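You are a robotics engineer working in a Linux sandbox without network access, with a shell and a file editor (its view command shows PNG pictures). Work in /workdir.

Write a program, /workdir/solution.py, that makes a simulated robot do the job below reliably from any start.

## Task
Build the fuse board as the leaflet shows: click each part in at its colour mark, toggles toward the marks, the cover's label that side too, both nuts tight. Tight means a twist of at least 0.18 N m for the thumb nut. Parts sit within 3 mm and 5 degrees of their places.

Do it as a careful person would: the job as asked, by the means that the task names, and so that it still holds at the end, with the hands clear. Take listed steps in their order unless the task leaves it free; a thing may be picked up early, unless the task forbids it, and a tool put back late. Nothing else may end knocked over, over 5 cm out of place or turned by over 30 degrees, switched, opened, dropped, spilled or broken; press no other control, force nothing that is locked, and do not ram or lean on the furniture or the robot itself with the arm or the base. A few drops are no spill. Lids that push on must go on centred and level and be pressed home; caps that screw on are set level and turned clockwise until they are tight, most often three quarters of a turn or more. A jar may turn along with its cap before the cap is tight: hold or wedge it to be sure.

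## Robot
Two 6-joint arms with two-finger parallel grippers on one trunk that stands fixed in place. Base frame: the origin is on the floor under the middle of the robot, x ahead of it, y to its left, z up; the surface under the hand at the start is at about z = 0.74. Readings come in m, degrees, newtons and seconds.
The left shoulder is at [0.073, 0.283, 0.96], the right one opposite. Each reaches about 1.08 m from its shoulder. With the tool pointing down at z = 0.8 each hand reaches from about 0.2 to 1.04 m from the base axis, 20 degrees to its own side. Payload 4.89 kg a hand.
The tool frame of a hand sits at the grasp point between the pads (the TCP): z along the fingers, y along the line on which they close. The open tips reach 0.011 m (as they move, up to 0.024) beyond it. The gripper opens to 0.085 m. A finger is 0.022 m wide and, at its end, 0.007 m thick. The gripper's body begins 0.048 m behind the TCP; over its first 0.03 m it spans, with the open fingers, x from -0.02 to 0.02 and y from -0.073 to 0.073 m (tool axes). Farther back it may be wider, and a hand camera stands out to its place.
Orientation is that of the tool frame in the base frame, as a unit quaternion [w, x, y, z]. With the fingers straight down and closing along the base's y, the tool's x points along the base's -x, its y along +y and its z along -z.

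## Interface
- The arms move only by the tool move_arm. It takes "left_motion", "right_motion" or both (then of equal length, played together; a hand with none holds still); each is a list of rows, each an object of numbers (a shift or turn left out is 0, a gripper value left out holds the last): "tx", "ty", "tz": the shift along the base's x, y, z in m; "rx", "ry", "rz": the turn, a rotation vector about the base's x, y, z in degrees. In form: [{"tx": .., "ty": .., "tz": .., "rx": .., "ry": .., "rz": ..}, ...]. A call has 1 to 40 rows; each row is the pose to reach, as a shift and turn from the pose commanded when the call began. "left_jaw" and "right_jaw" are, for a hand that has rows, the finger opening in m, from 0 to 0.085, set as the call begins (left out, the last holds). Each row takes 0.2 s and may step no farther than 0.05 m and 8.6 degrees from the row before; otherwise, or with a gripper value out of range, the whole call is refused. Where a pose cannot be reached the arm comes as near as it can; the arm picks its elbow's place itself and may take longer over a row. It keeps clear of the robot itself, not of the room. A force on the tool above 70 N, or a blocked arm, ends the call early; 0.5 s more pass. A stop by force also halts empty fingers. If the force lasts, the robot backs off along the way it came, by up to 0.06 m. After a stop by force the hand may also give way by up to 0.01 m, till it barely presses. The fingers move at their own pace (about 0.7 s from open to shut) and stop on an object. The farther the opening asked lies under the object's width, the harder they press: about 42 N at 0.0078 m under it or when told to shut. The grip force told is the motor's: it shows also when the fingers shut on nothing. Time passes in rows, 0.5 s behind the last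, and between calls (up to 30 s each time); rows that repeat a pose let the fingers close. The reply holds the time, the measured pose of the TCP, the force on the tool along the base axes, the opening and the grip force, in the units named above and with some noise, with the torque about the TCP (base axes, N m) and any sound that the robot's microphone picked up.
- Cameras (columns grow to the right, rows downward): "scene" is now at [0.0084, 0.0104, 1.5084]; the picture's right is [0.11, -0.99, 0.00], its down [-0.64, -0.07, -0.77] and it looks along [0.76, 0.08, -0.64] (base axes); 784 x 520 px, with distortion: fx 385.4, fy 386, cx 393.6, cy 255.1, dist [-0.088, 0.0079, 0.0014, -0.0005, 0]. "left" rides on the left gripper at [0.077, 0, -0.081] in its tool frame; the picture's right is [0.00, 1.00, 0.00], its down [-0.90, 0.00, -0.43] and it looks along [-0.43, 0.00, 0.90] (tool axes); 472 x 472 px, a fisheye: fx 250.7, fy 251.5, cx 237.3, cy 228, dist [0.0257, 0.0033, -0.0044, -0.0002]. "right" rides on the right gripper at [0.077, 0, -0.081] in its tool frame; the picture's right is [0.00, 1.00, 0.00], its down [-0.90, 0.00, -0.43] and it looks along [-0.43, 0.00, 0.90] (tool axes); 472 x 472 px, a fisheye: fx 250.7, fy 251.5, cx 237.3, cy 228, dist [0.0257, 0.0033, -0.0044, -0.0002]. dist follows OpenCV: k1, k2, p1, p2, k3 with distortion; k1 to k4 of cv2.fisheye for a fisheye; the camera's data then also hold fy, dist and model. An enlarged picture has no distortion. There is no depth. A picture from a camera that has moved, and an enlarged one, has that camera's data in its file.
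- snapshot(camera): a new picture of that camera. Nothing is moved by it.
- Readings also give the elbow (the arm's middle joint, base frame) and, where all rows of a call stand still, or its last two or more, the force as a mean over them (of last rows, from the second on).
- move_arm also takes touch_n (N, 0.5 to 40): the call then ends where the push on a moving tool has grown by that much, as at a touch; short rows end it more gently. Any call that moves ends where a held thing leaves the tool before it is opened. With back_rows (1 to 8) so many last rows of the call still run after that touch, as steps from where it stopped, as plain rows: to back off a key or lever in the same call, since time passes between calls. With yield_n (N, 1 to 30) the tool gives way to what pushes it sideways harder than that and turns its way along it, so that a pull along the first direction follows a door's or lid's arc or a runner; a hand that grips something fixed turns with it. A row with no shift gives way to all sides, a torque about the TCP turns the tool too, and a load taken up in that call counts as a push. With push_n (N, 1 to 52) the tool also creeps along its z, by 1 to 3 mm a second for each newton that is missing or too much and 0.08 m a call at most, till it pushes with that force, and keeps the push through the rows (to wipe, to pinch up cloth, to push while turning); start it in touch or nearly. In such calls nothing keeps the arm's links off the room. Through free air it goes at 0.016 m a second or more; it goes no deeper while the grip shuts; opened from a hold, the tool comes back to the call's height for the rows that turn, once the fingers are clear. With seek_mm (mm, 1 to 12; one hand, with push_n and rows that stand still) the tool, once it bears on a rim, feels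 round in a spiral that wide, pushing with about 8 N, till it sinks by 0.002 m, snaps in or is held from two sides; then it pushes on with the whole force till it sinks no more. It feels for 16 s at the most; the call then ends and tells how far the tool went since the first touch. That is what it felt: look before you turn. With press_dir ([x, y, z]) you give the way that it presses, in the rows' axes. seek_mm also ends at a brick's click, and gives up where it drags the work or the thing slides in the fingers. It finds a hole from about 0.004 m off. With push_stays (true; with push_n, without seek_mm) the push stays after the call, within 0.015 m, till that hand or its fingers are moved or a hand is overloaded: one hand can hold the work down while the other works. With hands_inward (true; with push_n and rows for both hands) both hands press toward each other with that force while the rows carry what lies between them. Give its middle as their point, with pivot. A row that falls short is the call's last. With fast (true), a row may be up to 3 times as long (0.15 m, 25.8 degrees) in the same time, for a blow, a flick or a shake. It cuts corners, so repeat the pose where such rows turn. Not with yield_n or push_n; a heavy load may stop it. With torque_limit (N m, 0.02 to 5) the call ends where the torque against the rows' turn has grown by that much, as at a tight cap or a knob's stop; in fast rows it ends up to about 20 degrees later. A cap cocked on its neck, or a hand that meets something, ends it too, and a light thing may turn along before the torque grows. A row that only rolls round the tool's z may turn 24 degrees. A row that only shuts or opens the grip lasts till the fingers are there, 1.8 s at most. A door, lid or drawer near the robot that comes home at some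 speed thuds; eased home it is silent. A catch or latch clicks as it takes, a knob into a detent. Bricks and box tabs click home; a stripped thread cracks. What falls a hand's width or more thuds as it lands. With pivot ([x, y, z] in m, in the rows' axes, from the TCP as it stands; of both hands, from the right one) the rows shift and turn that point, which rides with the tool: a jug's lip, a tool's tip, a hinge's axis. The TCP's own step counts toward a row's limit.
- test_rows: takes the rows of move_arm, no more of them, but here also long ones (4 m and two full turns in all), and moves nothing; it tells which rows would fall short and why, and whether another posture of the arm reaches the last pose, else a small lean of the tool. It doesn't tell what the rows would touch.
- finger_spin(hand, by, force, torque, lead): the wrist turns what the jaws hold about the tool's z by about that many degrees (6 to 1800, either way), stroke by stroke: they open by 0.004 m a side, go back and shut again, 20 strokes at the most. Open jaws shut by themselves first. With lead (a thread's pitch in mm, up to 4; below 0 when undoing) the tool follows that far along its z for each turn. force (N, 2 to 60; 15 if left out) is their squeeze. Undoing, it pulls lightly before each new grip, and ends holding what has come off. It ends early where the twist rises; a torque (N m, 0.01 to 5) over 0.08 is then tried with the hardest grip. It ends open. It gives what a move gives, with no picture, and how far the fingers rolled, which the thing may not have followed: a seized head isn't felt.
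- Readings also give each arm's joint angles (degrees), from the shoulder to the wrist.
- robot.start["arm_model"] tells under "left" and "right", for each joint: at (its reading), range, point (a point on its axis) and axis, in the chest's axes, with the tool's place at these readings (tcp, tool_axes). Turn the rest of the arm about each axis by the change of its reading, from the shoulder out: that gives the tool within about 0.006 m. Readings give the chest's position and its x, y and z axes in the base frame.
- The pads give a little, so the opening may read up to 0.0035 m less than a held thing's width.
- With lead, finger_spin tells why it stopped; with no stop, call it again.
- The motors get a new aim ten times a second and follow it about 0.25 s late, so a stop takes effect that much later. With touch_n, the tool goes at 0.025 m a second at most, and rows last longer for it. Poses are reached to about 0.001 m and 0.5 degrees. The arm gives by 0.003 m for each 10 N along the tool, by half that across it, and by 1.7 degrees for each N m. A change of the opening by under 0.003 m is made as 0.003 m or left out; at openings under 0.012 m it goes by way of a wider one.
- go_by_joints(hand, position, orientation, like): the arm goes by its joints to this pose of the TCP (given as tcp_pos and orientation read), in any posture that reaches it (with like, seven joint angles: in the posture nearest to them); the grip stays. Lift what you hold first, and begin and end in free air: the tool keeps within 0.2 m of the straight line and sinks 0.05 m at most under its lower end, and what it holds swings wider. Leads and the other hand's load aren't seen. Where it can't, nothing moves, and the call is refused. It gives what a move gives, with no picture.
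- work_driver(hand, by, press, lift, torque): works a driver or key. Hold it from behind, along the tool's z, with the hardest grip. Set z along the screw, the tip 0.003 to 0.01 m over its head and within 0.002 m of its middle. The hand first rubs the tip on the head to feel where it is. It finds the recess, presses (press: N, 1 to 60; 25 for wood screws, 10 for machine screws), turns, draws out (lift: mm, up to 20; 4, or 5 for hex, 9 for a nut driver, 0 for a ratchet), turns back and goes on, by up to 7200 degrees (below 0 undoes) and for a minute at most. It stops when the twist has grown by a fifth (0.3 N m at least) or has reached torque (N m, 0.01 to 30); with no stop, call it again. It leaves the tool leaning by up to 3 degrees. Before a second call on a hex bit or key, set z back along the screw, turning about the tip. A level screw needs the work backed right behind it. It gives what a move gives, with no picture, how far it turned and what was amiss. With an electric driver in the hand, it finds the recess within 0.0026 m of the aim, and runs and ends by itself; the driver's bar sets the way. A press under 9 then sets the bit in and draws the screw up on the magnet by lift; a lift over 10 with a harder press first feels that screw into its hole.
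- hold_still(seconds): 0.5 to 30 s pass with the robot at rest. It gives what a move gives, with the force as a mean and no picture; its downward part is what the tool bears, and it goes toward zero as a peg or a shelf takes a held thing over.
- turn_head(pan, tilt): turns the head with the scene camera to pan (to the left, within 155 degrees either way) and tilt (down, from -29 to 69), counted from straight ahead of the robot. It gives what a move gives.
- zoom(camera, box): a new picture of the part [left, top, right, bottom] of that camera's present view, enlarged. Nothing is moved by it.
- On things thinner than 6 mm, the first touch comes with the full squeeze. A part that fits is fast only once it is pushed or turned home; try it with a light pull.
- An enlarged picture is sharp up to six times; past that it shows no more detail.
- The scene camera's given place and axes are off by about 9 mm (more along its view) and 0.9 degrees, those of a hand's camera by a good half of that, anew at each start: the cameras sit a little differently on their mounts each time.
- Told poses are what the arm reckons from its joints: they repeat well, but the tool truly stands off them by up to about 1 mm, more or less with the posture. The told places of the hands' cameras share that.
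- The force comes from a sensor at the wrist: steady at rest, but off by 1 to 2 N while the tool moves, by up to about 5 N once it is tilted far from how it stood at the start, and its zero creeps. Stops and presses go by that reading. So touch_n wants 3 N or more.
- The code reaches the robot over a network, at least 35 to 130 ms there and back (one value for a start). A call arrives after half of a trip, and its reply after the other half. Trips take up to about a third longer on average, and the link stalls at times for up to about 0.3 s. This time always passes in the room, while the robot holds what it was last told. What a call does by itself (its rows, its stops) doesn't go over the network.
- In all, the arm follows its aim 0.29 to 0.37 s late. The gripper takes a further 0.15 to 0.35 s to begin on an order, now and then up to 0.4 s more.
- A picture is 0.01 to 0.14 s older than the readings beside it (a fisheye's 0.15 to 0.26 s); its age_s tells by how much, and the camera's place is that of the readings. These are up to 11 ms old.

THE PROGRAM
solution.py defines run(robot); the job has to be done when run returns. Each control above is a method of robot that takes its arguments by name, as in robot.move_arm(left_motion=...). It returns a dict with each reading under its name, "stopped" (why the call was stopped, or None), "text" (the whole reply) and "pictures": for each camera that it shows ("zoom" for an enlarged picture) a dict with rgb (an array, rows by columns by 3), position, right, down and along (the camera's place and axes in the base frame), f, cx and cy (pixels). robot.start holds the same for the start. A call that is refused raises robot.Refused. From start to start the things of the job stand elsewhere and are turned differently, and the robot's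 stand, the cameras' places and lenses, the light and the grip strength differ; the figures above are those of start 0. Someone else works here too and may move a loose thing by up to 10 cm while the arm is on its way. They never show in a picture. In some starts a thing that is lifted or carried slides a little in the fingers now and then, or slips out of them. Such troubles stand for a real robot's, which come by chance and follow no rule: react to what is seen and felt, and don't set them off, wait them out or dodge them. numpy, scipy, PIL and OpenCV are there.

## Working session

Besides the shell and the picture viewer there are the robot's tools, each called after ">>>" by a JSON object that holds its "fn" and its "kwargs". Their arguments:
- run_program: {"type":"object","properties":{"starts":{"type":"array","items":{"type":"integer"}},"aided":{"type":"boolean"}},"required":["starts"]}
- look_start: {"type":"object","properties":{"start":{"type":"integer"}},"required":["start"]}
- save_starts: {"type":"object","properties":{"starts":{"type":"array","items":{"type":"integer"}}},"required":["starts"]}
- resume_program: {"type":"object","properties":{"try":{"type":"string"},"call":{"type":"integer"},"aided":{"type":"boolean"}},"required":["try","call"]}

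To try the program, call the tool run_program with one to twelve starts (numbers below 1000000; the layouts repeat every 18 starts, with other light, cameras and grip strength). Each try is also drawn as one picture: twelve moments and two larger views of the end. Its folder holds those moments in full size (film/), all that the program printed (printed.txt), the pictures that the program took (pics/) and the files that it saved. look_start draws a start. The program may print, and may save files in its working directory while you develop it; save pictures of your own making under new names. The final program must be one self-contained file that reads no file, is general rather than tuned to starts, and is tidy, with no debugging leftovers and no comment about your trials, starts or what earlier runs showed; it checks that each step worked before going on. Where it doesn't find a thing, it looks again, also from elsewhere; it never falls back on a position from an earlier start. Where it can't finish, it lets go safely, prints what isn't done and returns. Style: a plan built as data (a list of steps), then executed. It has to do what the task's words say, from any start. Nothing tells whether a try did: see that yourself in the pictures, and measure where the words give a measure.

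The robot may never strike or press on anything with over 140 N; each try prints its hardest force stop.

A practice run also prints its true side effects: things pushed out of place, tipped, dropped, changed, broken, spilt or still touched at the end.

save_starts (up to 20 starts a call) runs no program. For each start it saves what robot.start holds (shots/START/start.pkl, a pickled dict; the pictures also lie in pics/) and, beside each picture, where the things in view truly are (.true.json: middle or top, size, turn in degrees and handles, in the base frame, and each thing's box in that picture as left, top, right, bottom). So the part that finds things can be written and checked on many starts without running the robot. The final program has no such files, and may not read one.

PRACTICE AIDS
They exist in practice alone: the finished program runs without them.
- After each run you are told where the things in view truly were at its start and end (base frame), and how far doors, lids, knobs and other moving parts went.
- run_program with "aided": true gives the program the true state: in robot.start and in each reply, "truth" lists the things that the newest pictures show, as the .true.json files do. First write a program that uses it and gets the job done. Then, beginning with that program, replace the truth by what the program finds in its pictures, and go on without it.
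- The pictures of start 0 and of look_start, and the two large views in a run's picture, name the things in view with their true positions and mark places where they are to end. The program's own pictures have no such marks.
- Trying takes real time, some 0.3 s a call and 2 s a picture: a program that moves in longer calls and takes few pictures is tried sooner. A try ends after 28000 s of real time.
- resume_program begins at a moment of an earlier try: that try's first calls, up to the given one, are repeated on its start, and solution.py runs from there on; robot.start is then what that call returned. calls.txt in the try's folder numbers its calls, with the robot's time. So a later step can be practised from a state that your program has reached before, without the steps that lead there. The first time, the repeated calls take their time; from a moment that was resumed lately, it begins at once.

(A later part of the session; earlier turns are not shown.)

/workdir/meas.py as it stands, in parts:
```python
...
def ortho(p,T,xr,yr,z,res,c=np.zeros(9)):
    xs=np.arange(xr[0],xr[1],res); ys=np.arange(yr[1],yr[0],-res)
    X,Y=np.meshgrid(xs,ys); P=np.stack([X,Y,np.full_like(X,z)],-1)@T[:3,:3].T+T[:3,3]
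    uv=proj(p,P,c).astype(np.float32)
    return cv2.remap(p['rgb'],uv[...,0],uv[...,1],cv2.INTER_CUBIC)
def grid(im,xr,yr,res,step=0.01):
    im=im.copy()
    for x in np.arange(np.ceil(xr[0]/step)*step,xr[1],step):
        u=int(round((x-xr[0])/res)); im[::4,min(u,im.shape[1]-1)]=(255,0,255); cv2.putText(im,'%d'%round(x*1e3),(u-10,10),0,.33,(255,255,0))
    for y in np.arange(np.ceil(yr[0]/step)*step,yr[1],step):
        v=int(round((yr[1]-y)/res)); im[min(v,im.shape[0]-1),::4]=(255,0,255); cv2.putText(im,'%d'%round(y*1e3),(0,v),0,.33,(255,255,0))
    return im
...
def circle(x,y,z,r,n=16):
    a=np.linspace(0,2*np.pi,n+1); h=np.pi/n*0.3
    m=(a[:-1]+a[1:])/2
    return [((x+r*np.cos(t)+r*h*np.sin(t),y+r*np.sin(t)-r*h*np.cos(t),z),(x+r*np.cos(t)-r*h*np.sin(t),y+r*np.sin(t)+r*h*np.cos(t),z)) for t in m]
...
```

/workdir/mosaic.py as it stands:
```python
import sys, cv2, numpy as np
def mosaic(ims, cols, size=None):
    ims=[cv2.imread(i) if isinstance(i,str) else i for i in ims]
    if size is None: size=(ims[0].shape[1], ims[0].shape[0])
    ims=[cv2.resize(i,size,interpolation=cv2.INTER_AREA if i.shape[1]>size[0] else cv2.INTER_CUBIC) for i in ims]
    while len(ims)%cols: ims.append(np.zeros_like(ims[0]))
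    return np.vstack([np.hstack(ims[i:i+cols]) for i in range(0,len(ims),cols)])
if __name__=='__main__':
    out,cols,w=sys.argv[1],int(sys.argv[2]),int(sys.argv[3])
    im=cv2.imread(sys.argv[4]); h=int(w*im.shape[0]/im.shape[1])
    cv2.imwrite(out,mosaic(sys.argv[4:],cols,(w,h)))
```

View /workdir/v/a.png

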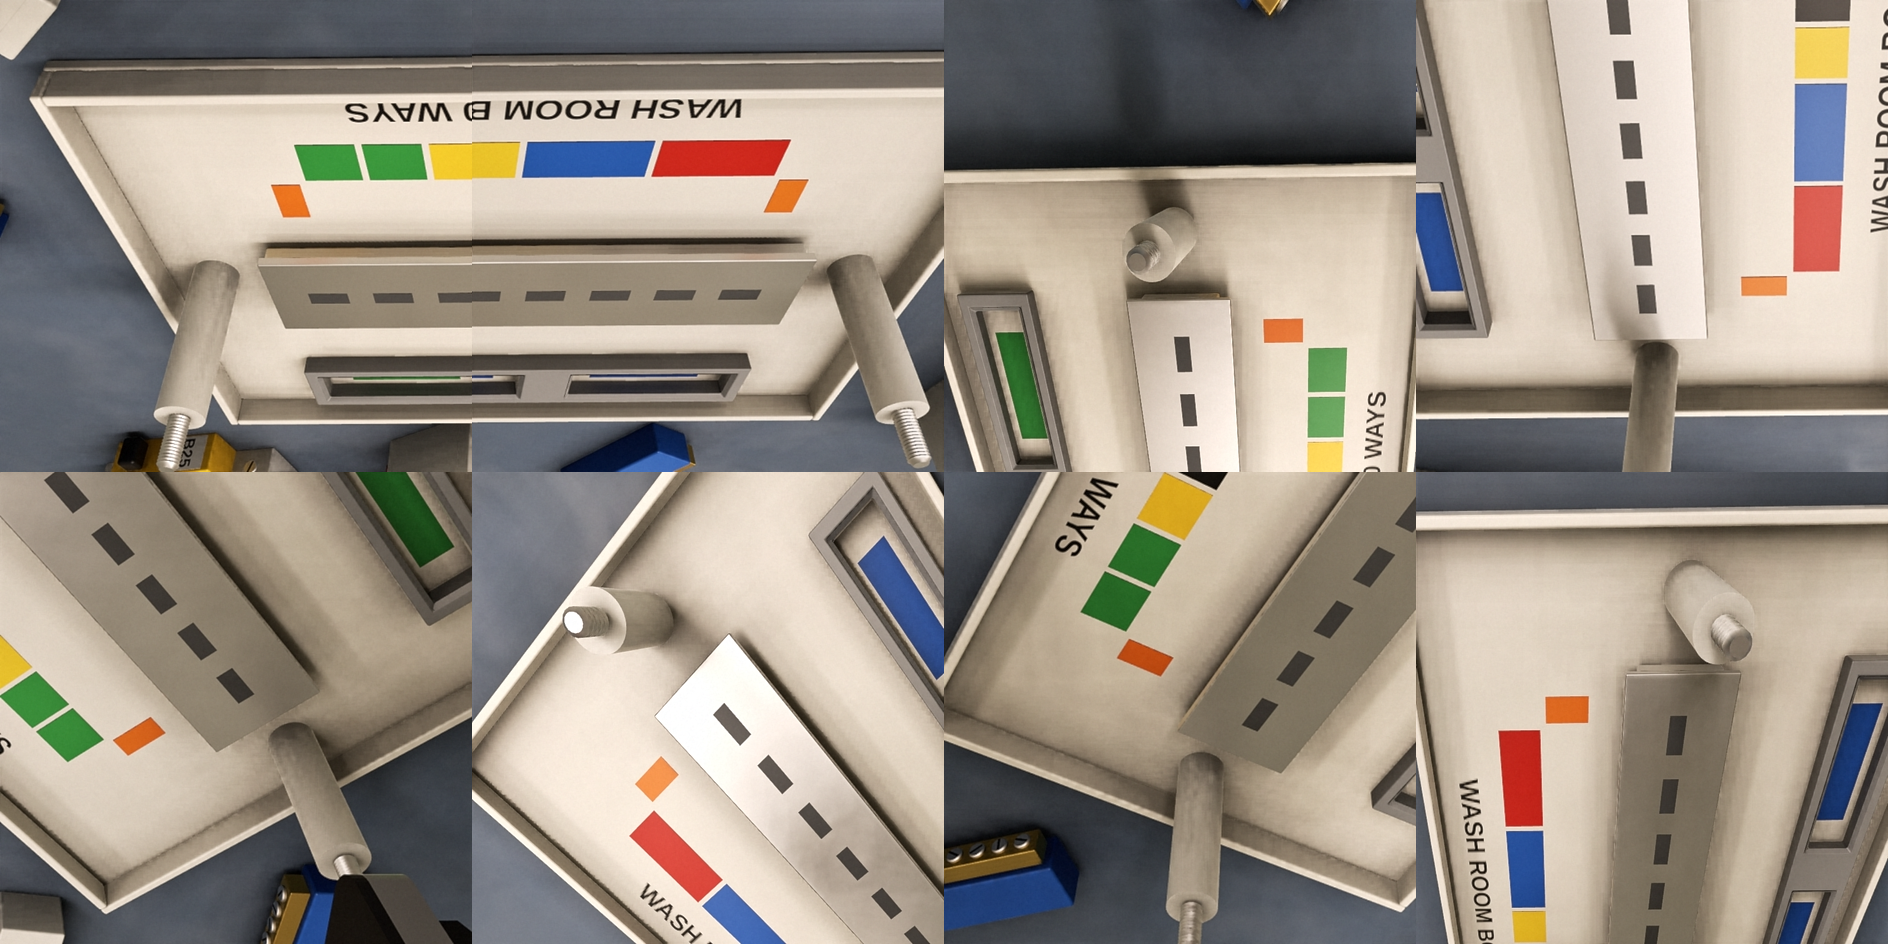

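View /workdir/v/b.png

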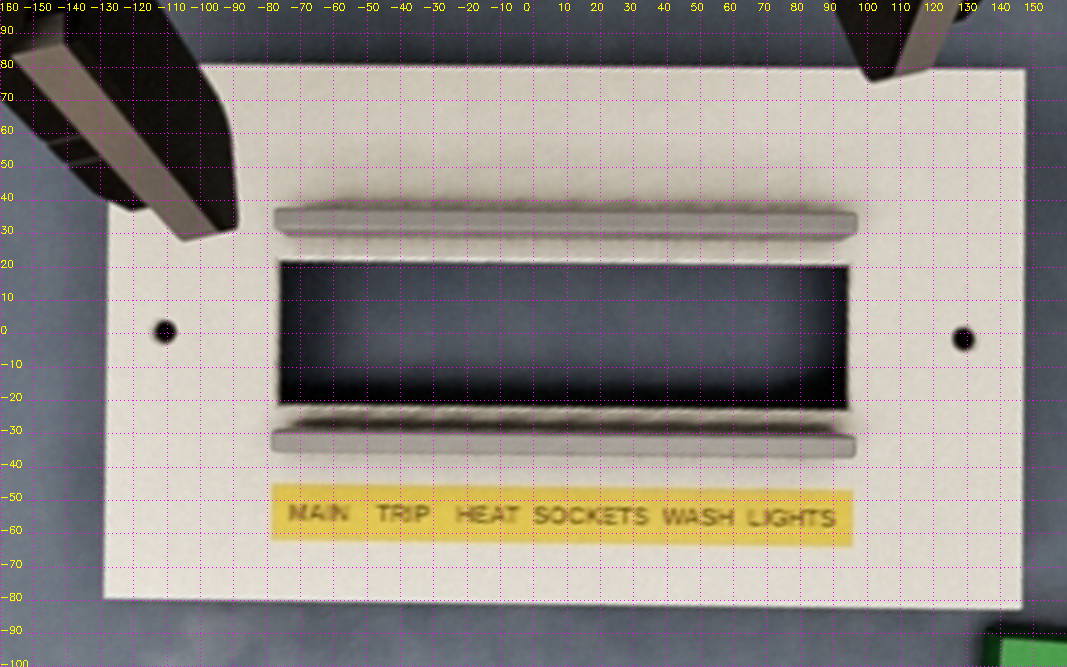

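```bash
mkdir -p /workdir/src; cd /workdir/src; cat > 10_geom.py <<'E'
import itertools
from collections import namedtuple

import cv2
import numpy as np
from scipy.optimize import least_squares
from scipy.spatial.transform import Rotation

MM = 0.001
X, Y, Z = np.eye(3)
HANDS = ("right", "left")


class Setback(Exception):
    """A move did not work out; the step is begun again from a fresh look."""


class GiveUp(Exception):
    """The job cannot be carried on."""


# ---------------------------------------------------------------- poses (4 x 4 matrices, metres)

def pose(position=(0, 0, 0), axes=None):
    T = np.eye(4)
    T[:3, 3] = position
    if axes is not None:
        T[:3, :3] = axes
    return T


def shift(x=0.0, y=0.0, z=0.0):
    return pose((x, y, z))


def turn(axis, degrees):
    return pose(axes=cv2.Rodrigues(np.radians(degrees) * np.asarray(axis, float))[0])


def twist(v):
    """The pose for a shift v[:3] and a rotation vector v[3:]."""
    return pose(v[:3], cv2.Rodrigues(np.array(v[3:], float))[0])


def inv(T):
    return pose(-T[:3, 3] @ T[:3, :3], T[:3, :3].T)


def apply(T, points):
    return np.asarray(points) @ T[:3, :3].T + T[:3, 3]


def rotvec(T):
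    return Rotation.from_matrix(T[:3, :3]).as_rotvec()


def apart(A, B):
    """Distance (m) and angle (degrees) between two poses."""
    return np.linalg.norm(A[:3, 3] - B[:3, 3]), np.degrees(np.linalg.norm(rotvec(inv(A) @ B)))


def between(A, B, share):
    """The pose that share of the straight way from A to B."""
    axes = twist(np.r_[0, 0, 0, share * rotvec(B @ inv(A))])[:3, :3] @ A[:3, :3]
    return pose(A[:3, 3] + share * (B[:3, 3] - A[:3, 3]), axes)


def raised(T, height):
    return shift(z=height) @ T


def heading(v):
    return np.degrees(np.arctan2(v[1], v[0]))


def unit(v):
    return v / np.maximum(np.linalg.norm(v, axis=-1, keepdims=True), 1e-12)


def dots(a, b):
    return np.einsum("...i,...i->...", a, b)


# ---------------------------------------------------------------- sets of boxes

class Boxes:
    """Boxes by their centres (n, 3), axes (n, 3, 3) and half sizes (n, 3)."""

    def __init__(self, centre, axes, half):
        self.centre, self.axes, self.half = centre, axes, half

    @staticmethod
    def from_mm(spans):
        """From rows of x0, x1, y0, y1, z0, z1 in millimetres."""
        s = np.array([row[:6] for row in spans], float).reshape(-1, 3, 2) * MM
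        return Boxes(s.mean(2), np.tile(np.eye(3), (len(s), 1, 1)), abs(s[..., 1] - s[..., 0]) / 2)

    @staticmethod
    def join(sets):
        sets = [Boxes.from_mm([])] + list(sets)
        return Boxes(*(np.concatenate([getattr(s, k) for s in sets]) for k in ("centre", "axes", "half")))

    def __len__(self):
        return len(self.centre)

    def __getitem__(self, which):
        return Boxes(self.centre[which], self.axes[which], self.half[which])

    def at(self, T):
        return Boxes(apply(T, self.centre), T[:3, :3] @ self.axes, self.half)

    def grown(self, by):
        return Boxes(self.centre, self.axes, self.half + by)

    def corners(self):
        signs = np.array(list(itertools.product((-1, 1), repeat=3)))
        return (self.centre[:, None] + (signs * self.half[:, None]) @ self.axes.transpose(0, 2, 1)).reshape(-1, 3)

    def lowest(self):
        return (self.centre[:, 2] - dots(abs(self.axes[:, 2]), self.half)).min()

    def distances(self, points):
        """(boxes, points): how far each point lies outside each box."""
        local = (points[None] - self.centre[:, None]) @ self.axes
        return np.linalg.norm(np.maximum(abs(local) - self.half[:, None], 0), axis=2)

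    def entries(self, eye, rays):
        """(boxes, rays): at which multiple of each ray from the eye it enters each box, or inf."""
        start = np.einsum("nij,ni->nj", self.axes, eye - self.centre)[:, :, None]
        rate = 1 / (self.axes.transpose(0, 2, 1) @ rays.T + 1e-15)
        middle, reach = -start * rate, self.half[:, :, None] * abs(rate)
        near, far = (middle - reach).max(1), (middle + reach).min(1)
        return np.where((near < far) & (near > 0), near, np.inf)

    def gap(self, other, most=0.02):
        """A lower bound, up to `most`, of the distance between two sets (separating axes)."""
        size, other_size = np.linalg.norm(self.half, axis=1), np.linalg.norm(other.half, axis=1)
        i, j = np.nonzero(np.linalg.norm(self.centre[:, None] - other.centre, axis=2)
                          < size[:, None] + other_size + most)
        if not len(i):
            return most
        a, b = self.axes[i].transpose(0, 2, 1), other.axes[j].transpose(0, 2, 1)
        ways = np.concatenate([a, b, unit(np.cross(a[:, :, None], b[:, None]).reshape(-1, 9, 3))], 1)
        reach = (dots(abs(ways @ self.axes[i]), self.half[i, None])
                 + dots(abs(ways @ other.axes[j]), other.half[j, None]))
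        gaps = abs(dots(ways, (self.centre[i] - other.centre[j])[:, None])) - reach
        return min(most, np.where(reach > 1e-9, gaps, -1).max(1).min())
E
cat > 20_shape.py <<'E'


# ---------------------------------------------------------------- shapes

COLOURS = TABLE, WHITE, BLACK, RED, ORANGE, YELLOW, GREEN, BLUE, GREY = range(9)

# Points along the edges of a shape. `faces` holds the normals of the two faces that meet there and
# `depths` how far these faces reach. At a `flat` edge the colour changes on the first face, and the
# second normal points away from `colour`.
Edges = namedtuple("Edges", "point way faces depths flat colour")


class Shape:
    """A thing made of coloured boxes, with rectangles and circles on its level faces (all in mm).

    boxes: x0, x1, y0, y1, z0, z1, colour; prints: x0, x1, y0, y1, z, colour;
    circles: x, y, z, radius, facing (+1 up, -1 down), colour. Of the boxes, only the first `sharp`
    have edges that are worth looking for.
    """

    def __init__(self, boxes, prints=(), circles=(), sharp=None, rounding=0.6, spacing=2.5):
        self.solid = Boxes.from_mm(boxes)
        films = [(*p[:4], p[4], p[4] + 0.05, p[5]) for p in prints]
        self.painted = Boxes.from_mm(list(boxes) + films)
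        self.colours = np.array([b[6] for b in list(boxes) + films])
        self.rounding, self.spacing = rounding * MM, spacing * MM
        corners = self.solid.corners()
        self.middle = (corners.min(0) + corners.max(0)) / 2
        self.radius = np.linalg.norm(corners - self.middle, axis=1).max()
        rows = [row for k in range(len(boxes))[:sharp] for row in self._box_edges(k)]
        rows += [row for p in prints for row in self._print_edges(*p)]
        rows += [row for c in circles for row in self._circle_edges(*c)]
        self.edges = Edges(*(np.array(column) for column in zip(*rows)))

    def _along(self, half):
        count = int(np.clip(round(2 * half / self.spacing), 2, 24))
        return (2 * (np.arange(count) + 0.5) / count - 1) * (half - min(0.8 * MM, 0.3 * half))

    def _colour_at(self, point):
        inside = np.nonzero(self.solid.distances(point[None])[:, 0] == 0)[0]
        return self.colours[inside[0]] if len(inside) else None

    def _box_edges(self, k):
        centre, half, colour = self.solid.centre[k], self.solid.half[k], self.colours[k]
        for a, b, c in ((0, 1, 2), (1, 2, 0), (2, 0, 1)):
            for sign_b, sign_c in itertools.product((-1, 1), repeat=2):
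                way, n, m = np.eye(3)[a], sign_b * np.eye(3)[b], sign_c * np.eye(3)[c]
                for t in self._along(half[a]):
                    point = centre + t * way + half[b] * n + half[c] * m
                    over_n, over_m = (self._colour_at(point + 0.3 * MM * d) for d in (n - m, m - n))
                    if over_n is None and over_m is None:
                        yield point, way, (n, m), (2 * half[c], 2 * half[b]), False, colour
                    elif over_n is None and over_m != colour:
                        yield point, way, (n, m), (2 * half[c], 0), True, colour
                    elif over_m is None and over_n != colour:
                        yield point, way, (m, n), (2 * half[b], 0), True, colour

    def _print_edges(self, x0, x1, y0, y1, z, colour):
        centre, half = np.array([x0 + x1, y0 + y1, 2 * z]) * MM / 2, np.array([x1 - x0, y1 - y0]) * MM / 2
        for (a, b), sign in itertools.product(((0, 1), (1, 0)), (-1, 1)):
            way, out = np.eye(3)[a], sign * np.eye(3)[b]
            for t in self._along(half[a]):
                yield centre + t * way + half[b] * out, way, (Z, out), (2 * half[b], 0), True, colour

    @staticmethod
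    def _circle_edges(x, y, z, radius, facing, colour):
        for angle in np.linspace(0, 2 * np.pi, 24, endpoint=False):
            out = np.array([np.cos(angle), np.sin(angle), 0])
            yield ((np.array([x, y, z]) + radius * out) * MM, np.cross(Z, out), (facing * Z, out),
                   (radius * MM, 0), True, colour)

    def colours_seen(self, T, eye, rays):
        """The colour that each ray from the eye meets on the thing at T, or -1."""
        entries = self.painted.at(T).entries(eye, rays)
        return np.where(np.isfinite(entries.min(0)), self.colours[entries.argmin(0)], -1)
E
cat > 30_vision.py <<'E'


# ---------------------------------------------------------------- pictures

def colour_labels(rgb):
    """One of COLOURS for each pixel of a picture that is scaled so that lit white is 1."""
    hue, saturation, value = cv2.split(cv2.cvtColor(np.ascontiguousarray(rgb, np.float32), cv2.COLOR_RGB2HSV))
    labels = np.where(value > 0.3, WHITE, GREY).astype(np.uint8)
    cool = (hue > 185) & (hue < 255)
    labels[cool & (saturation > 0.16)] = TABLE
    labels[(value < 0.1) | ((value < 0.24) & (labels != TABLE))] = BLACK
    strong = (saturation > 0.45) & (saturation * value > 0.09)
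    for low, high, colour in ((0, 11, RED), (335, 360, RED), (11, 34, ORANGE), (34, 70, YELLOW), (80, 175, GREEN)):
        labels[strong & (hue >= low) & (hue <= high)] = colour
    labels[cool & (saturation > 0.62) & (saturation * value > 0.12)] = BLUE
    return labels


class Camera:
    """What is learnt of a camera: how it truly sits on its mount, and how it renders white."""

    def __init__(self):
        self.mount = np.eye(4)
        self.white = None


class View:
    """An enlarged (pinhole) picture. `blinds` are boxes known to hide what lies behind them."""

    def __init__(self, picture, camera, blinds=None):
        self.rgb = cv2.GaussianBlur(np.asarray(picture["rgb"], np.float32), (0, 0), 0.8)
        self.told, self.camera = told_camera_pose(picture), camera
        self.f, self.centre = picture["f"], np.array([picture["cx"], picture["cy"]]) - 0.4
        self.size = np.array(self.rgb.shape[1::-1])
        self.blinds = Boxes.join([]) if blinds is None else blinds

    @property
    def T(self):
        return self.told @ self.camera.mount

    @property
    def eye(self):
        return self.T[:3, 3]

    def project(self, points):
        local = apply(inv(self.T), points)
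        return self.centre + self.f * local[..., :2] / np.maximum(local[..., 2:], 1e-4)

    def shows(self, points, border=1.0):
        """Which points (n, 3) lie in the picture and before the blinds."""
        pixels = self.project(points)
        shown = ((pixels >= border) & (pixels <= self.size - 1 - border)).all(1)
        if len(self.blinds) and shown.any():
            shown[shown] = self.blinds.entries(self.eye, points[shown] - self.eye).min(0) > 1
        return shown

    def sample(self, pixels):
        """Colours at a grid (n, m, 2) of pixels, scaled so that lit white is 1."""
        pixels = pixels.astype(np.float32)
        rgb = cv2.remap(self.rgb, pixels[..., 0], pixels[..., 1], cv2.INTER_LINEAR, borderMode=cv2.BORDER_REPLICATE)
        return rgb / self.camera.white


def told_camera_pose(picture):
    u, _, vt = np.linalg.svd(np.array([picture[k] for k in ("right", "down", "along")], float).T)
    return pose(picture["position"], u @ vt)


# ---------------------------------------------------------------- fitting a shape to the edges in pictures

# Edge points (in the thing's frame), the pixels where they were found, the picture's normals there,
# their weights (per pixel of miss, in metres) and how many points were looked for.
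Matches = namedtuple("Matches", "view point pixel normal weight index sought")


def match_edges(shape, T, view, span):
    """Look for the visible edges of the thing at T, up to `span` metres to either side."""
    e, eye = shape.edges, apply(inv(T), view.eye)
    distance = np.linalg.norm(eye - e.point, axis=1)
    sight = (eye - e.point) / distance[:, None]
    facing = dots(e.faces, sight[:, None])
    scale = view.f / apply(inv(view.T) @ T, shape.middle)[2]
    reach = float(np.clip(span * scale, 2, 30))
    wide = (facing * e.depths * scale > 1.2 * reach + 1) & (facing > 0.1)
    crease = ~e.flat & (facing > 0).all(1)
    usable = np.where(e.flat, facing[:, 0] > 0.25, wide.any(1)) & (abs(dots(e.way, sight)) < 0.95)

    # A rounded edge shows its outline a little inside the corner.
    corner = e.faces.sum(1)
    side = unit(np.cross(e.way, sight))
    out = np.where((e.flat | (facing[:, 0] > facing[:, 1]))[:, None], e.faces[:, 1], e.faces[:, 0])
    side *= np.sign(dots(side, out))[:, None]
    bulge = np.where((crease & wide.all(1))[:, None], unit(corner), side)
    point = e.point + np.where(e.flat[:, None], 0, shape.rounding * (bulge - corner))

    k = np.nonzero(usable)[0]
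    probe = e.point[k] + 0.3 * MM * np.where(e.flat[k, None], e.faces[k, 0], corner[k])
    k = k[shape.solid.entries(eye, probe - eye).min(0) > 1]
    k = k[view.shows(apply(T, point[k]), reach + 3)]
    if not len(k):
        return Matches(view, point[k], np.zeros((0, 2)), np.zeros((0, 2)), np.zeros(0), k, k)
    pixel = view.project(apply(T, point[k]))
    along = unit(view.project(apply(T, point[k] + MM * e.way[k])) - pixel)
    normal = along[:, ::-1] * (-1, 1)
    normal *= np.sign(dots(normal, view.project(apply(T, point[k] + MM * side[k])) - pixel))[:, None]

    steps = np.arange(-reach - 3, reach + 3.01, 0.5)
    line = pixel[:, None] + steps[:, None] * normal[:, None]
    rgb = sum(view.sample(line + o * along[:, None]) for o in (-1.5, 0, 1.5)) / 3
    slope = np.linalg.norm(rgb[:, 7:-5] - rgb[:, 5:-7], axis=2)
    steps = steps[6:-6]
    inside = LIKENESS[e.colour[k, None], colour_labels(rgb)[:, :-12]] > 0
    score = slope * np.where(inside, 1, 0.3) * np.exp(-0.5 * (steps / reach) ** 2)
    score[:, 1:-1] *= (slope[:, 1:-1] >= slope[:, :-2]) & (slope[:, 1:-1] >= slope[:, 2:])
    best = score[:, 1:-1].argmax(1) + 1
    rows = np.arange(len(k))
    near = np.clip(best[:, None] + np.arange(-3, 4), 0, len(steps) - 1)
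    peak = np.maximum(slope[rows[:, None], near] - 0.6 * slope[rows, best][:, None], 0) + 1e-9
    pixel = pixel + normal * ((peak * steps[near]).sum(1) / peak.sum(1))[:, None]
    weight = np.where(crease & wide.all(1), 0.5, 1)[k] / scale
    found = score[rows, best] > 0.015
    return Matches(view, point[k][found], pixel[found], normal[found], weight[found], k[found], k)


def misses(m, T):
    """How far (m) the matched edge points of the thing at T lie from where they were found."""
    return dots(m.view.project(apply(T, m.point)) - m.pixel, m.normal) * m.weight


# How well a colour that is seen (column) bears out the colour that is expected (row).
LIKENESS = np.full((len(COLOURS), len(COLOURS)), -0.6, np.float32)
LIKENESS[:, TABLE] = -1
LIKENESS[:, BLACK] = -0.3
LIKENESS[np.diag_indices(len(COLOURS))] = 1
LIKENESS[GREY, [WHITE, BLACK]] = 0.5
LIKENESS[[WHITE, BLACK], GREY] = 0.4
LIKENESS[[RED, ORANGE, ORANGE, YELLOW], [ORANGE, RED, YELLOW, ORANGE]] = 0.1
E
cat > ../build.py <<'E'
import glob,sys
src=''.join(open(f).read() for f in sorted(glob.glob('/workdir/src/[0-9]*.py')))
open('/workdir/core.py','w').write(src)
if len(sys.argv)>1:
    open('/workdir/solution.py','w').write(src+''.join('\n\n'+open(f).read() for f in sys.argv[1:] if f!='-'))
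E
cd ..; python3 build.py; cat > m4.py <<'E'
from core import *
import pickle, sys
from mosaic import mosaic
np.set_printoptions(suppress=True,linewidth=200)
L=pickle.load(open('runs/004_start0/log.pkl','rb'))
def cam(m): c=Camera(); c.mount=twist(m); c.white=np.float32([232,220,203]); return c
def overlay(view,shape,T,span=.001,sc=1):
    im=cv2.resize(view.rgb[...,::-1].astype(np.uint8),None,fx=sc,fy=sc); m=match_edges(shape,T,view,span)
    for p in view.project(apply(T,shape.edges.point[m.sought])): cv2.circle(im,tuple(np.round((p+.5)*sc-.5).astype(int)),1,(255,0,255),-1)
    for p in m.pixel: cv2.circle(im,tuple(np.round((p+.5)*sc-.5).astype(int)),1,(0,255,255),-1)
    return im
def measure(make,D,free,T,views,spans=(3,2,1,.6,.5),mount=False,pv=0.3):
    D=dict(D)
    for sp in spans:
        S=make(**D); ms=[match_edges(S,T,v,sp*MM) for v in views]
        dP=[]
        for k in free:
            S2=make(**{**D,k:D[k]+.01})
            if len(S2.edges.point)!=len(S.edges.point): S2=make(**{**D,k:D[k]-.01}); dP.append(-(S2.edges.point-S.edges.point)/.01)
            else: dP.append((S2.edges.point-S.edges.point)/.01)
        dP=np.array(dP); n=len(free); m0=views[0].camera.mount.copy()
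        def f(x):
            if mount: views[0].camera.mount=m0@twist(x[6+n:12+n]*[MM,MM,MM,.005,.005,.005])
            P=np.tensordot(x[6:6+n],dP,1); Tn=T@twist(x[:6]*[MM,MM,MM,.01,.01,.01]); o=x[12+n:].reshape(-1,3)
            return np.concatenate([misses(m._replace(point=m.point+P[m.index]+o[i]*MM),Tn)/MM for i,m in enumerate(ms)]+[x[6:12+n]*.02,o.ravel()*.15/pv])
        r=least_squares(f,np.zeros(12+n+3*len(views)),loss='cauchy',f_scale=max(.12,sp/4),max_nfev=25); f(r.x)
        T=T@twist(r.x[:6]*[MM,MM,MM,.01,.01,.01])
        for k,d in zip(free,r.x[6:]): D[k]=round(float(D[k]+d),2)
    print(D,'\n  at',np.round(T[:3,3],4),np.round(Rotation.from_matrix(T[:3,:3]).as_euler('xyz',degrees=True),2),'med %.3f'%np.median(abs(r.fun)),len(r.fun))
    return D,T
R=cam([-0.001,-0.0043,-0.0048,0.0121,-0.0108,0.0086])
def breaker(w=17.6,l=80,foot=5,notch=36,body=44,nl=45,nose=63,nw=17.6,t0=-14.5,t1=-7.5,tw=10,top=70,col=GREEN):
    return Shape([(-w/2,w/2,-l/2,l/2,foot,body,WHITE),(-w/2,w/2,-l/2,-notch/2,0,foot,WHITE),(-w/2,w/2,notch/2,l/2,0,foot,WHITE),(-w/2,w/2,-nl/2,nl/2,body,nose,col),(-tw/2,tw/2,t0,t1,nose,top,BLACK)])
def stop(w=9.6,l=50,foot=5,notch=36,body=30.5):
    return Shape([(-w/2,w/2,-l/2,l/2,foot,body,ORANGE),(-w/2,w/2,-l/2,-notch/2,0,foot,ORANGE),(-w/2,w/2,notch/2,l/2,0,foot,ORANGE)],spacing=2)
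def bar(w=14,l=56,h=20,bl=50,bw=9,top=27):
    return Shape([(-l/2,l/2,-w/2,w/2,0,h,BLUE),(-bl/2,bl/2,-bw/2,bw/2,h,top,YELLOW)],spacing=2)
import inspect
df=lambda f:{k:v.default for k,v in inspect.signature(f).parameters.items()}
V=lambda t:[View(p,R) for p in L if p['tag']==t]
side=pose(axes=np.array([[0,0,1],[0,-1,0],[1,0,0]]))
if __name__=='__main__':
    out=[]
    for mk,D,tag,T in((breaker,df(breaker),'green',shift(.618,-.084,.748)@turn(Z,-138)@side@shift(z=-.035)),
        (breaker,{**df(breaker),'w':35.6,'tw':28,'col':BLUE},'trip',shift(.885,-.409,.757)@turn(Z,57)@side@shift(z=-.035)),
        (stop,df(stop),'stop',shift(.586,.055,.744)@turn(Z,107)@side@shift(z=-.0155)),
        (bar,df(bar),'bar',shift(.73,-.157,.746)@turn(Z,-134)@turn(X,90)@shift(z=-.0135))):
        v=V(tag); D,T=measure(mk,D,[k for k in D if k not in('col','nw')],T,v); out+=[overlay(v[i],mk(**D),T) for i in(1,4)]
    cv2.imwrite('v/a.png',mosaic(out,4))
E
time python3 m4.py
```

```text
{'w': 17.07, 'l': 79.92, 'foot': 4.97, 'notch': 35.76, 'body': 43.52, 'nl': 44.81, 'nose': 61.92, 'nw': 17.6, 't0': -14.79, 't1': -7.19, 'tw': 11.56, 'top': 69.55, 'col': 6} 
  at [ 0.6448 -0.061   0.7493] [-37.79 -89.87  79.1 ] med 0.039 1316
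{'w': 35.31, 'l': 79.87, 'foot': 4.95, 'notch': 35.72, 'body': 43.45, 'nl': 44.64, 'nose': 61.85, 'nw': 17.6, 't0': -14.5, 't1': -7.04, 'tw': 29.36, 'top': 69.74, 'col': 7} 
  at [ 0.8662 -0.4386  0.7581] [103.09 -89.84 133.47] med 0.045 1454
{'w': 9.25, 'l': 49.97, 'foot': 4.95, 'notch': 35.67, 'body': 30.84} 
  at [0.5911 0.0401 0.7453] [147.23 -89.81 139.34] med 0.040 768
{'w': 13.82, 'l': 55.8, 'h': 20.0, 'bl': 50.04, 'bw': 8.95, 'top': 26.75} 
  at [ 0.7404 -0.1664  0.7471] [  90.37   -0.   -133.6 ] med 0.044 1120
real	0m6.362s
user	0m10.330s
sys	0m0.255s
```

View /workdir/v/a.png

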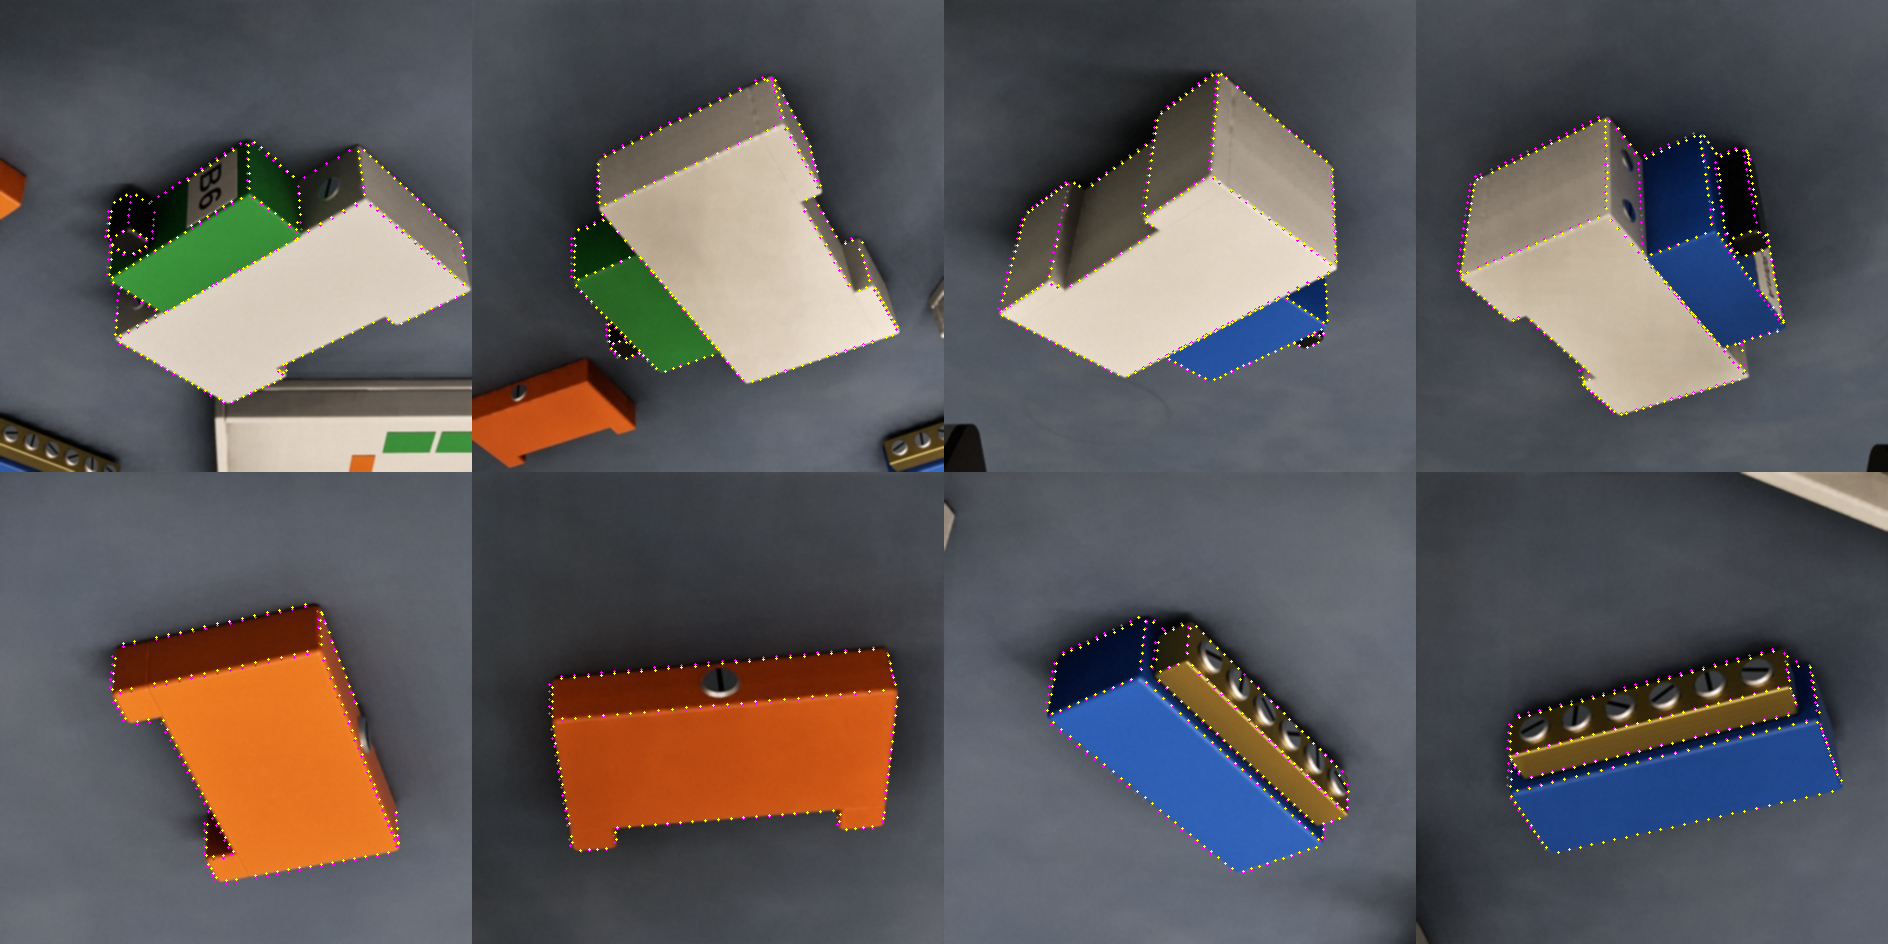

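```bash
cd /workdir; cat > m5.py <<'E'
from m4 import *
MARKS=[(-72,34,RED),(-36,34,BLUE),(-9,16,YELLOW),(9,16,BLACK),(27,16,BLACK),(45,16,YELLOW),(63,16,GREEN),(81,16,GREEN)]
def board(rimz=16,rx=145,ry=85,rt=3,railx=107,raily=17.5,railz=14,hy=60,hw=11.5,hx=107,hz=12,px=75,pl=28.5,pw=7.5,postx=125,postz=58,postr=7,studz=74,studr=2.5,my=60,mw=5,ml=20):
    fl=4
    B=[(-railx,railx,-raily,raily,railz-1.5,railz,GREY),(-hx,hx,hy-hw,hy-pw,fl,hz,GREY),(-hx,hx,hy+pw,hy+hw,fl,hz,GREY)]
    B+=[(a,b,hy-pw,hy+pw,fl,hz,GREY) for a,b in((-hx,-px-pl),(-px+pl,-pl),(pl,px-pl),(px+pl,hx))]
    B+=[(-rx,rx,-ry,-ry+rt,fl,rimz,WHITE),(-rx,rx,ry-rt,ry,fl,rimz,WHITE),(-rx,-rx+rt,-ry+rt,ry-rt,fl,rimz,WHITE),(rx-rt,rx,-ry+rt,ry-rt,fl,rimz,WHITE),(-rx,rx,-ry,ry,0,fl,WHITE)]
    n=len(B)
    B+=[(s*postx-5,s*postx+5,-5,5,fl,postz,WHITE) for s in(-1,1)]+[(s*postx-2,s*postx+2,-2,2,postz,studz,GREY) for s in(-1,1)]
    P=[(x-w/2,x+w/2,-58,-44,fl,c) for x,w,c in MARKS]+[(x-4,x+4,-42,-28,fl,ORANGE) for x in(-95.2,95.2)]+[(x-6,x+6,-2.6,2.6,railz,GREY) for x in range(-90,91,20)]
    P+=[(x-ml,x+ml,my-mw,my+mw,fl,c) for x,c in((-px,BLUE),(0,BLUE),(px,GREEN))]
    return Shape(B,P,[(s*postx,0,z,r,1,WHITE) for s in(-1,1) for z,r in((postz,postr),(studz,studr))],sharp=n,rounding=.3,spacing=5)
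Bd=[p for p in L if p['tag']=='board']; Bd=Bd[:4]+Bd[8:]
v=[View(p,R) for i,p in enumerate(Bd) if i%4]
T=shift(.7706,.0495,.7404)@turn(Z,-90.05)
def tri(obs):
    def f(x): return np.concatenate([View(L[i],R).project(apply(T,x*MM))-uv for i,uv in obs])
    r=least_squares(f,[0,0,0],x_scale=1); print(np.round(r.x,1),np.round(r.fun,1))
tri([(17,(196,258)),(43,(101,150)),(39,(320,168))][:1]+[(9,(171,466))])
tri([(43,(101,150)),(39,(320,168)),(11,(449,462))])
D=df(board)
D,T=measure(board,D,list(D),T,v,spans=(4,3,2,1,.6,.5))
cv2.imwrite('v/a.png',mosaic([overlay(v[i],board(**D),T) for i in(3,5,9,11,20,26,27,29)],4))
E
time python3 m5.py
```

```text
[126.9  -0.   68.9] [-2.   3.6 -4.1 -2.2]
[-127.6   -0.3   69.7] [-1.  -0.8  0.8  1.9  0.8 -1.6]
{'rimz': 13.54, 'rx': 144.96, 'ry': 85.01, 'rt': 2.85, 'railx': 107.77, 'raily': 17.21, 'railz': 13.88, 'hy': 27.31, 'hw': -17.74, 'hx': 109.26, 'hz': 11.23, 'px': 76.86, 'pl': 30.57, 'pw': 40.21, 'postx': 127.0, 'postz': 54.8, 'postr': 7.02, 'studz': 70.08, 'studr': 2.72, 'my': 62.85, 'mw': 5.17, 'ml': 20.13} 
  at [0.7707 0.0495 0.7405] [  0.05   0.01 -90.09] med 0.045 6355
real	0m23.540s
user	0m36.056s
sys	0m0.359s
```

View /workdir/v/a.png

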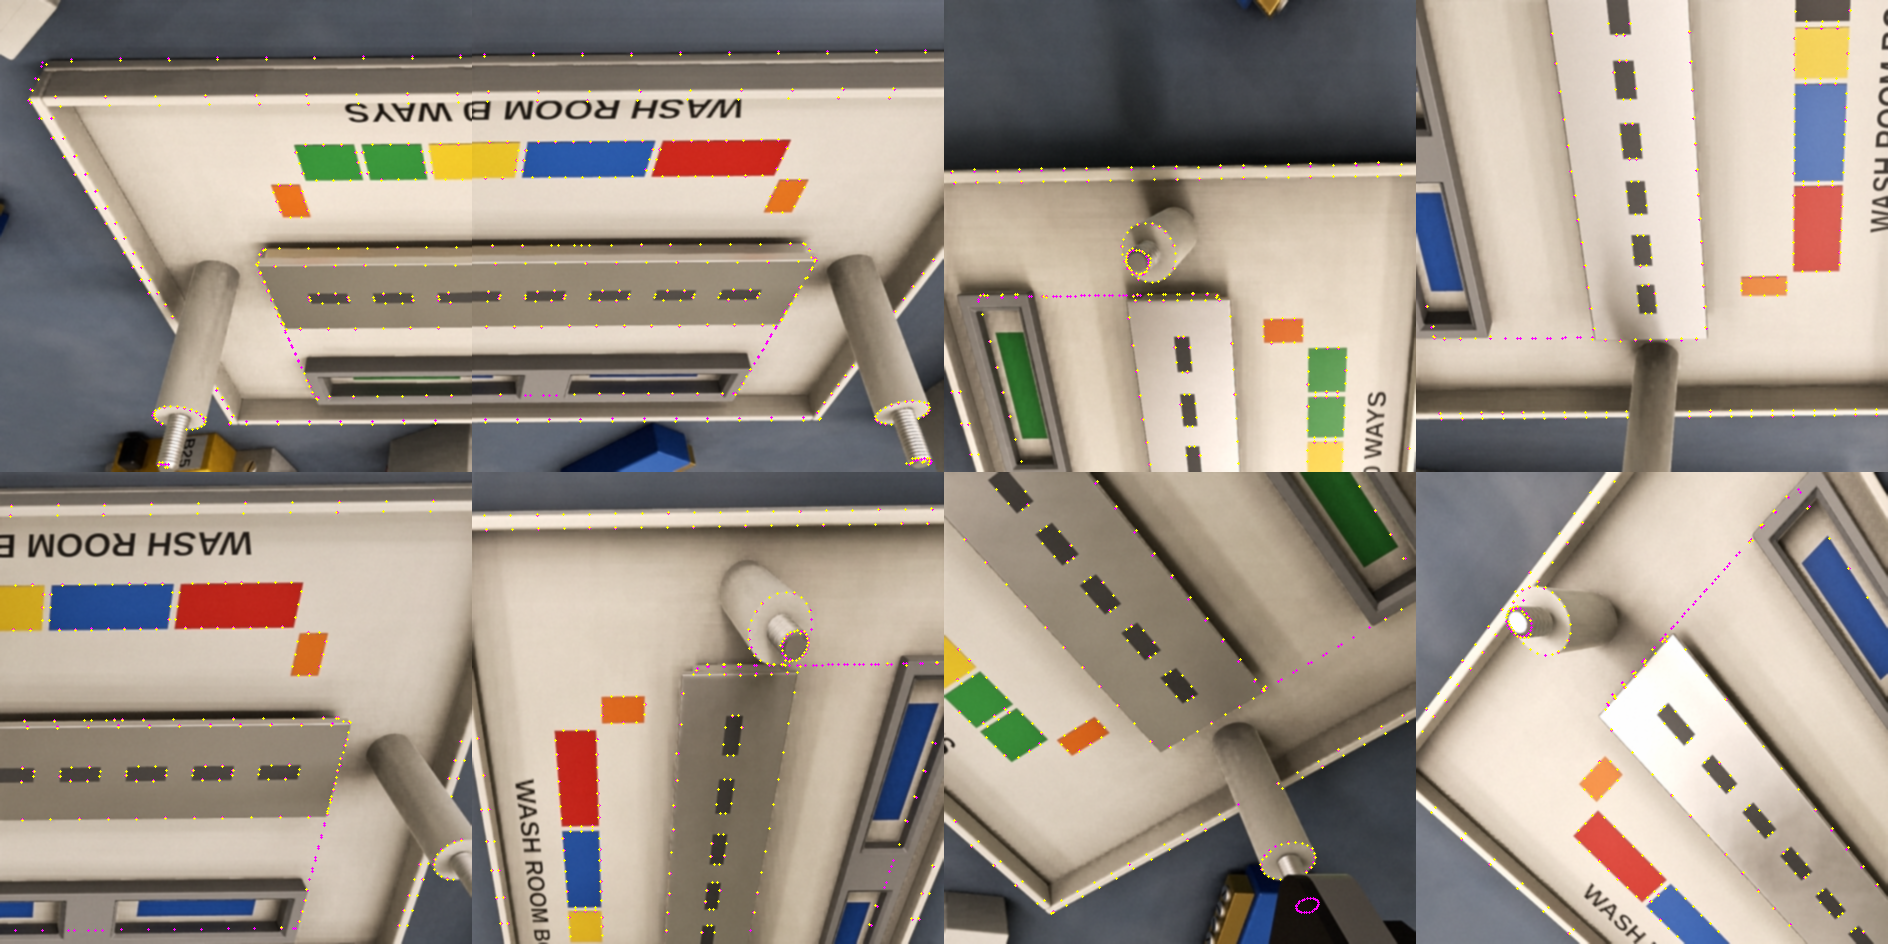

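```bash
cd /workdir; cat > m6.py <<'E'
from m4 import *
import meas
exec(open('m5.py').read().split('def tri')[0])
D=df(board); D.update(rimz=13.6,railx=108,postx=127,postz=55,studz=70,my=63,hy=63,px=76,hx=109,hw=12,hz=12,pl=28.5,pw=7.5)
D,T=measure(board,D,['hy','hw','hx','hz','px','pl','pw','my','mw','ml','railz','raily'],T,v,spans=(1.2,1,.6,.5))
c=np.array([-0.001,-0.0043,-0.0048,0.0121,-0.0108,0.0086,0,0,-0.35])
ims=[meas.grid(meas.ortho(L[i],T,(.03,.12),(.045,.08),D['hz']*MM,.0001,c),(.03,.12),(.045,.08),.0001,.005)[:350,:900,::-1] for i in (17,25,41,21)]
cv2.imwrite('v/a.png',mosaic(ims,2))
def cover(top=45,rx=145,ry=85,wx=91,wy=23.5,ri=30.5,ro=36.5,rl=90,rz=59,hx=127,hr=4,l0=-67,l1=-49,lx=92):
    B=[(-rx,rx,-ry,-wy,0,top,WHITE),(-rx,rx,wy,ry,0,top,WHITE),(-rx,-wx,-wy,wy,0,top,WHITE),(wx,rx,-wy,wy,0,top,WHITE),(-rl,rl,ri,ro,top,rz,GREY),(-rl,rl,-ro,-ri,top,rz,GREY)]
    return Shape(B,[(-lx,lx,l0,l1,top,YELLOW)],[(s*hx,0,top,hr,1,BLACK) for s in(-1,1)],rounding=.4,spacing=5)
Lc=cam([0,0,0,0,0,0]); v=[View(p,Lc) for p in L if p['tag']=='cover']
T=shift(.817,.399,.74)@turn(Z,-103)
D=df(cover)
D,T=measure(cover,D,[],T,v[::3],spans=(15,15,10,6,4),mount=True,pv=.01)
D,T=measure(cover,D,[k for k in D if k not in('rx',)],T,v,spans=(3,2,1.5,1,.6),mount=True)
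print(Lc.mount[:3,3],rotvec(Lc.mount))
cv2.imwrite('v/b.png',mosaic([overlay(v[i],cover(**D),T) for i in(3,4,7,8)],4))
E
time python3 m6.py
```

```text
{'rimz': 13.6, 'rx': 145, 'ry': 85, 'rt': 3, 'railx': 108, 'raily': 17.25, 'railz': 13.93, 'hy': 62.96, 'hw': 11.88, 'hx': 110.05, 'hz': 10.48, 'px': 75.98, 'pl': 28.56, 'pw': 7.62, 'postx': 127, 'postz': 55, 'postr': 7, 'studz': 70, 'studr': 2.5, 'my': 63.02, 'mw': 4.94, 'ml': 20.01} 
  at [0.7707 0.0495 0.7404] [  0.04  -0.   -90.1 ] med 0.050 7492Traceback (most recent call last):
  File "/workdir/m6.py", line 15, in <module>
    D,T=measure(cover,D,[],T,v[::3],spans=(15,15,10,6,4),mount=True,pv=.01)
        ~~~~~~~^^^^^^^^^^^^^^^^^^^^^^^^^^^^^^^^^^^^^^^^^^^^^^^^^^^^^^^^^^^^
  File "/workdir/m4.py", line 26, in measure
    r=least_squares(f,np.zeros(12+n+3*len(views)),loss='cauchy',f_scale=max(.12,sp/4),max_nfev=25); f(r.x)
    return func(*args, **kwargs)
    vector_fun = VectorFunction(
        fun_wrapped,
    ...<6 lines>...
        workers=workers
    )
    self._update_fun()
    ~~~~~~~~~~~~~~~~^^
    self.f = self.fun_wrapped(xp_copy(self.x))
             ~~~~~~~~~~~~~~~~^^^^^^^^^^^^^^^^^
    return np.atleast_1d(self.fun(x))
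                         ~~~~~~~~^^^
    return self.f(x, *self.args, **self.kwargs)
           ~~~~~~^^^^^^^^^^^^^^^^^^^^^^^^^^^^^^
  File "/workdir/m4.py", line 25, in f
    return np.concatenate([misses(m._replace(point=m.point+P[m.index]+o[i]*MM),Tn)/MM for i,m in enumerate(ms)]+[x[6:12+n]*.02,o.ravel()*.15/pv])
                                                           ~^^^^^^^^^
IndexError: too many indices for array: array is 0-dimensional, but 1 were indexed

real	0m10.454s
user	0m16.739s
sys	0m0.280s
```

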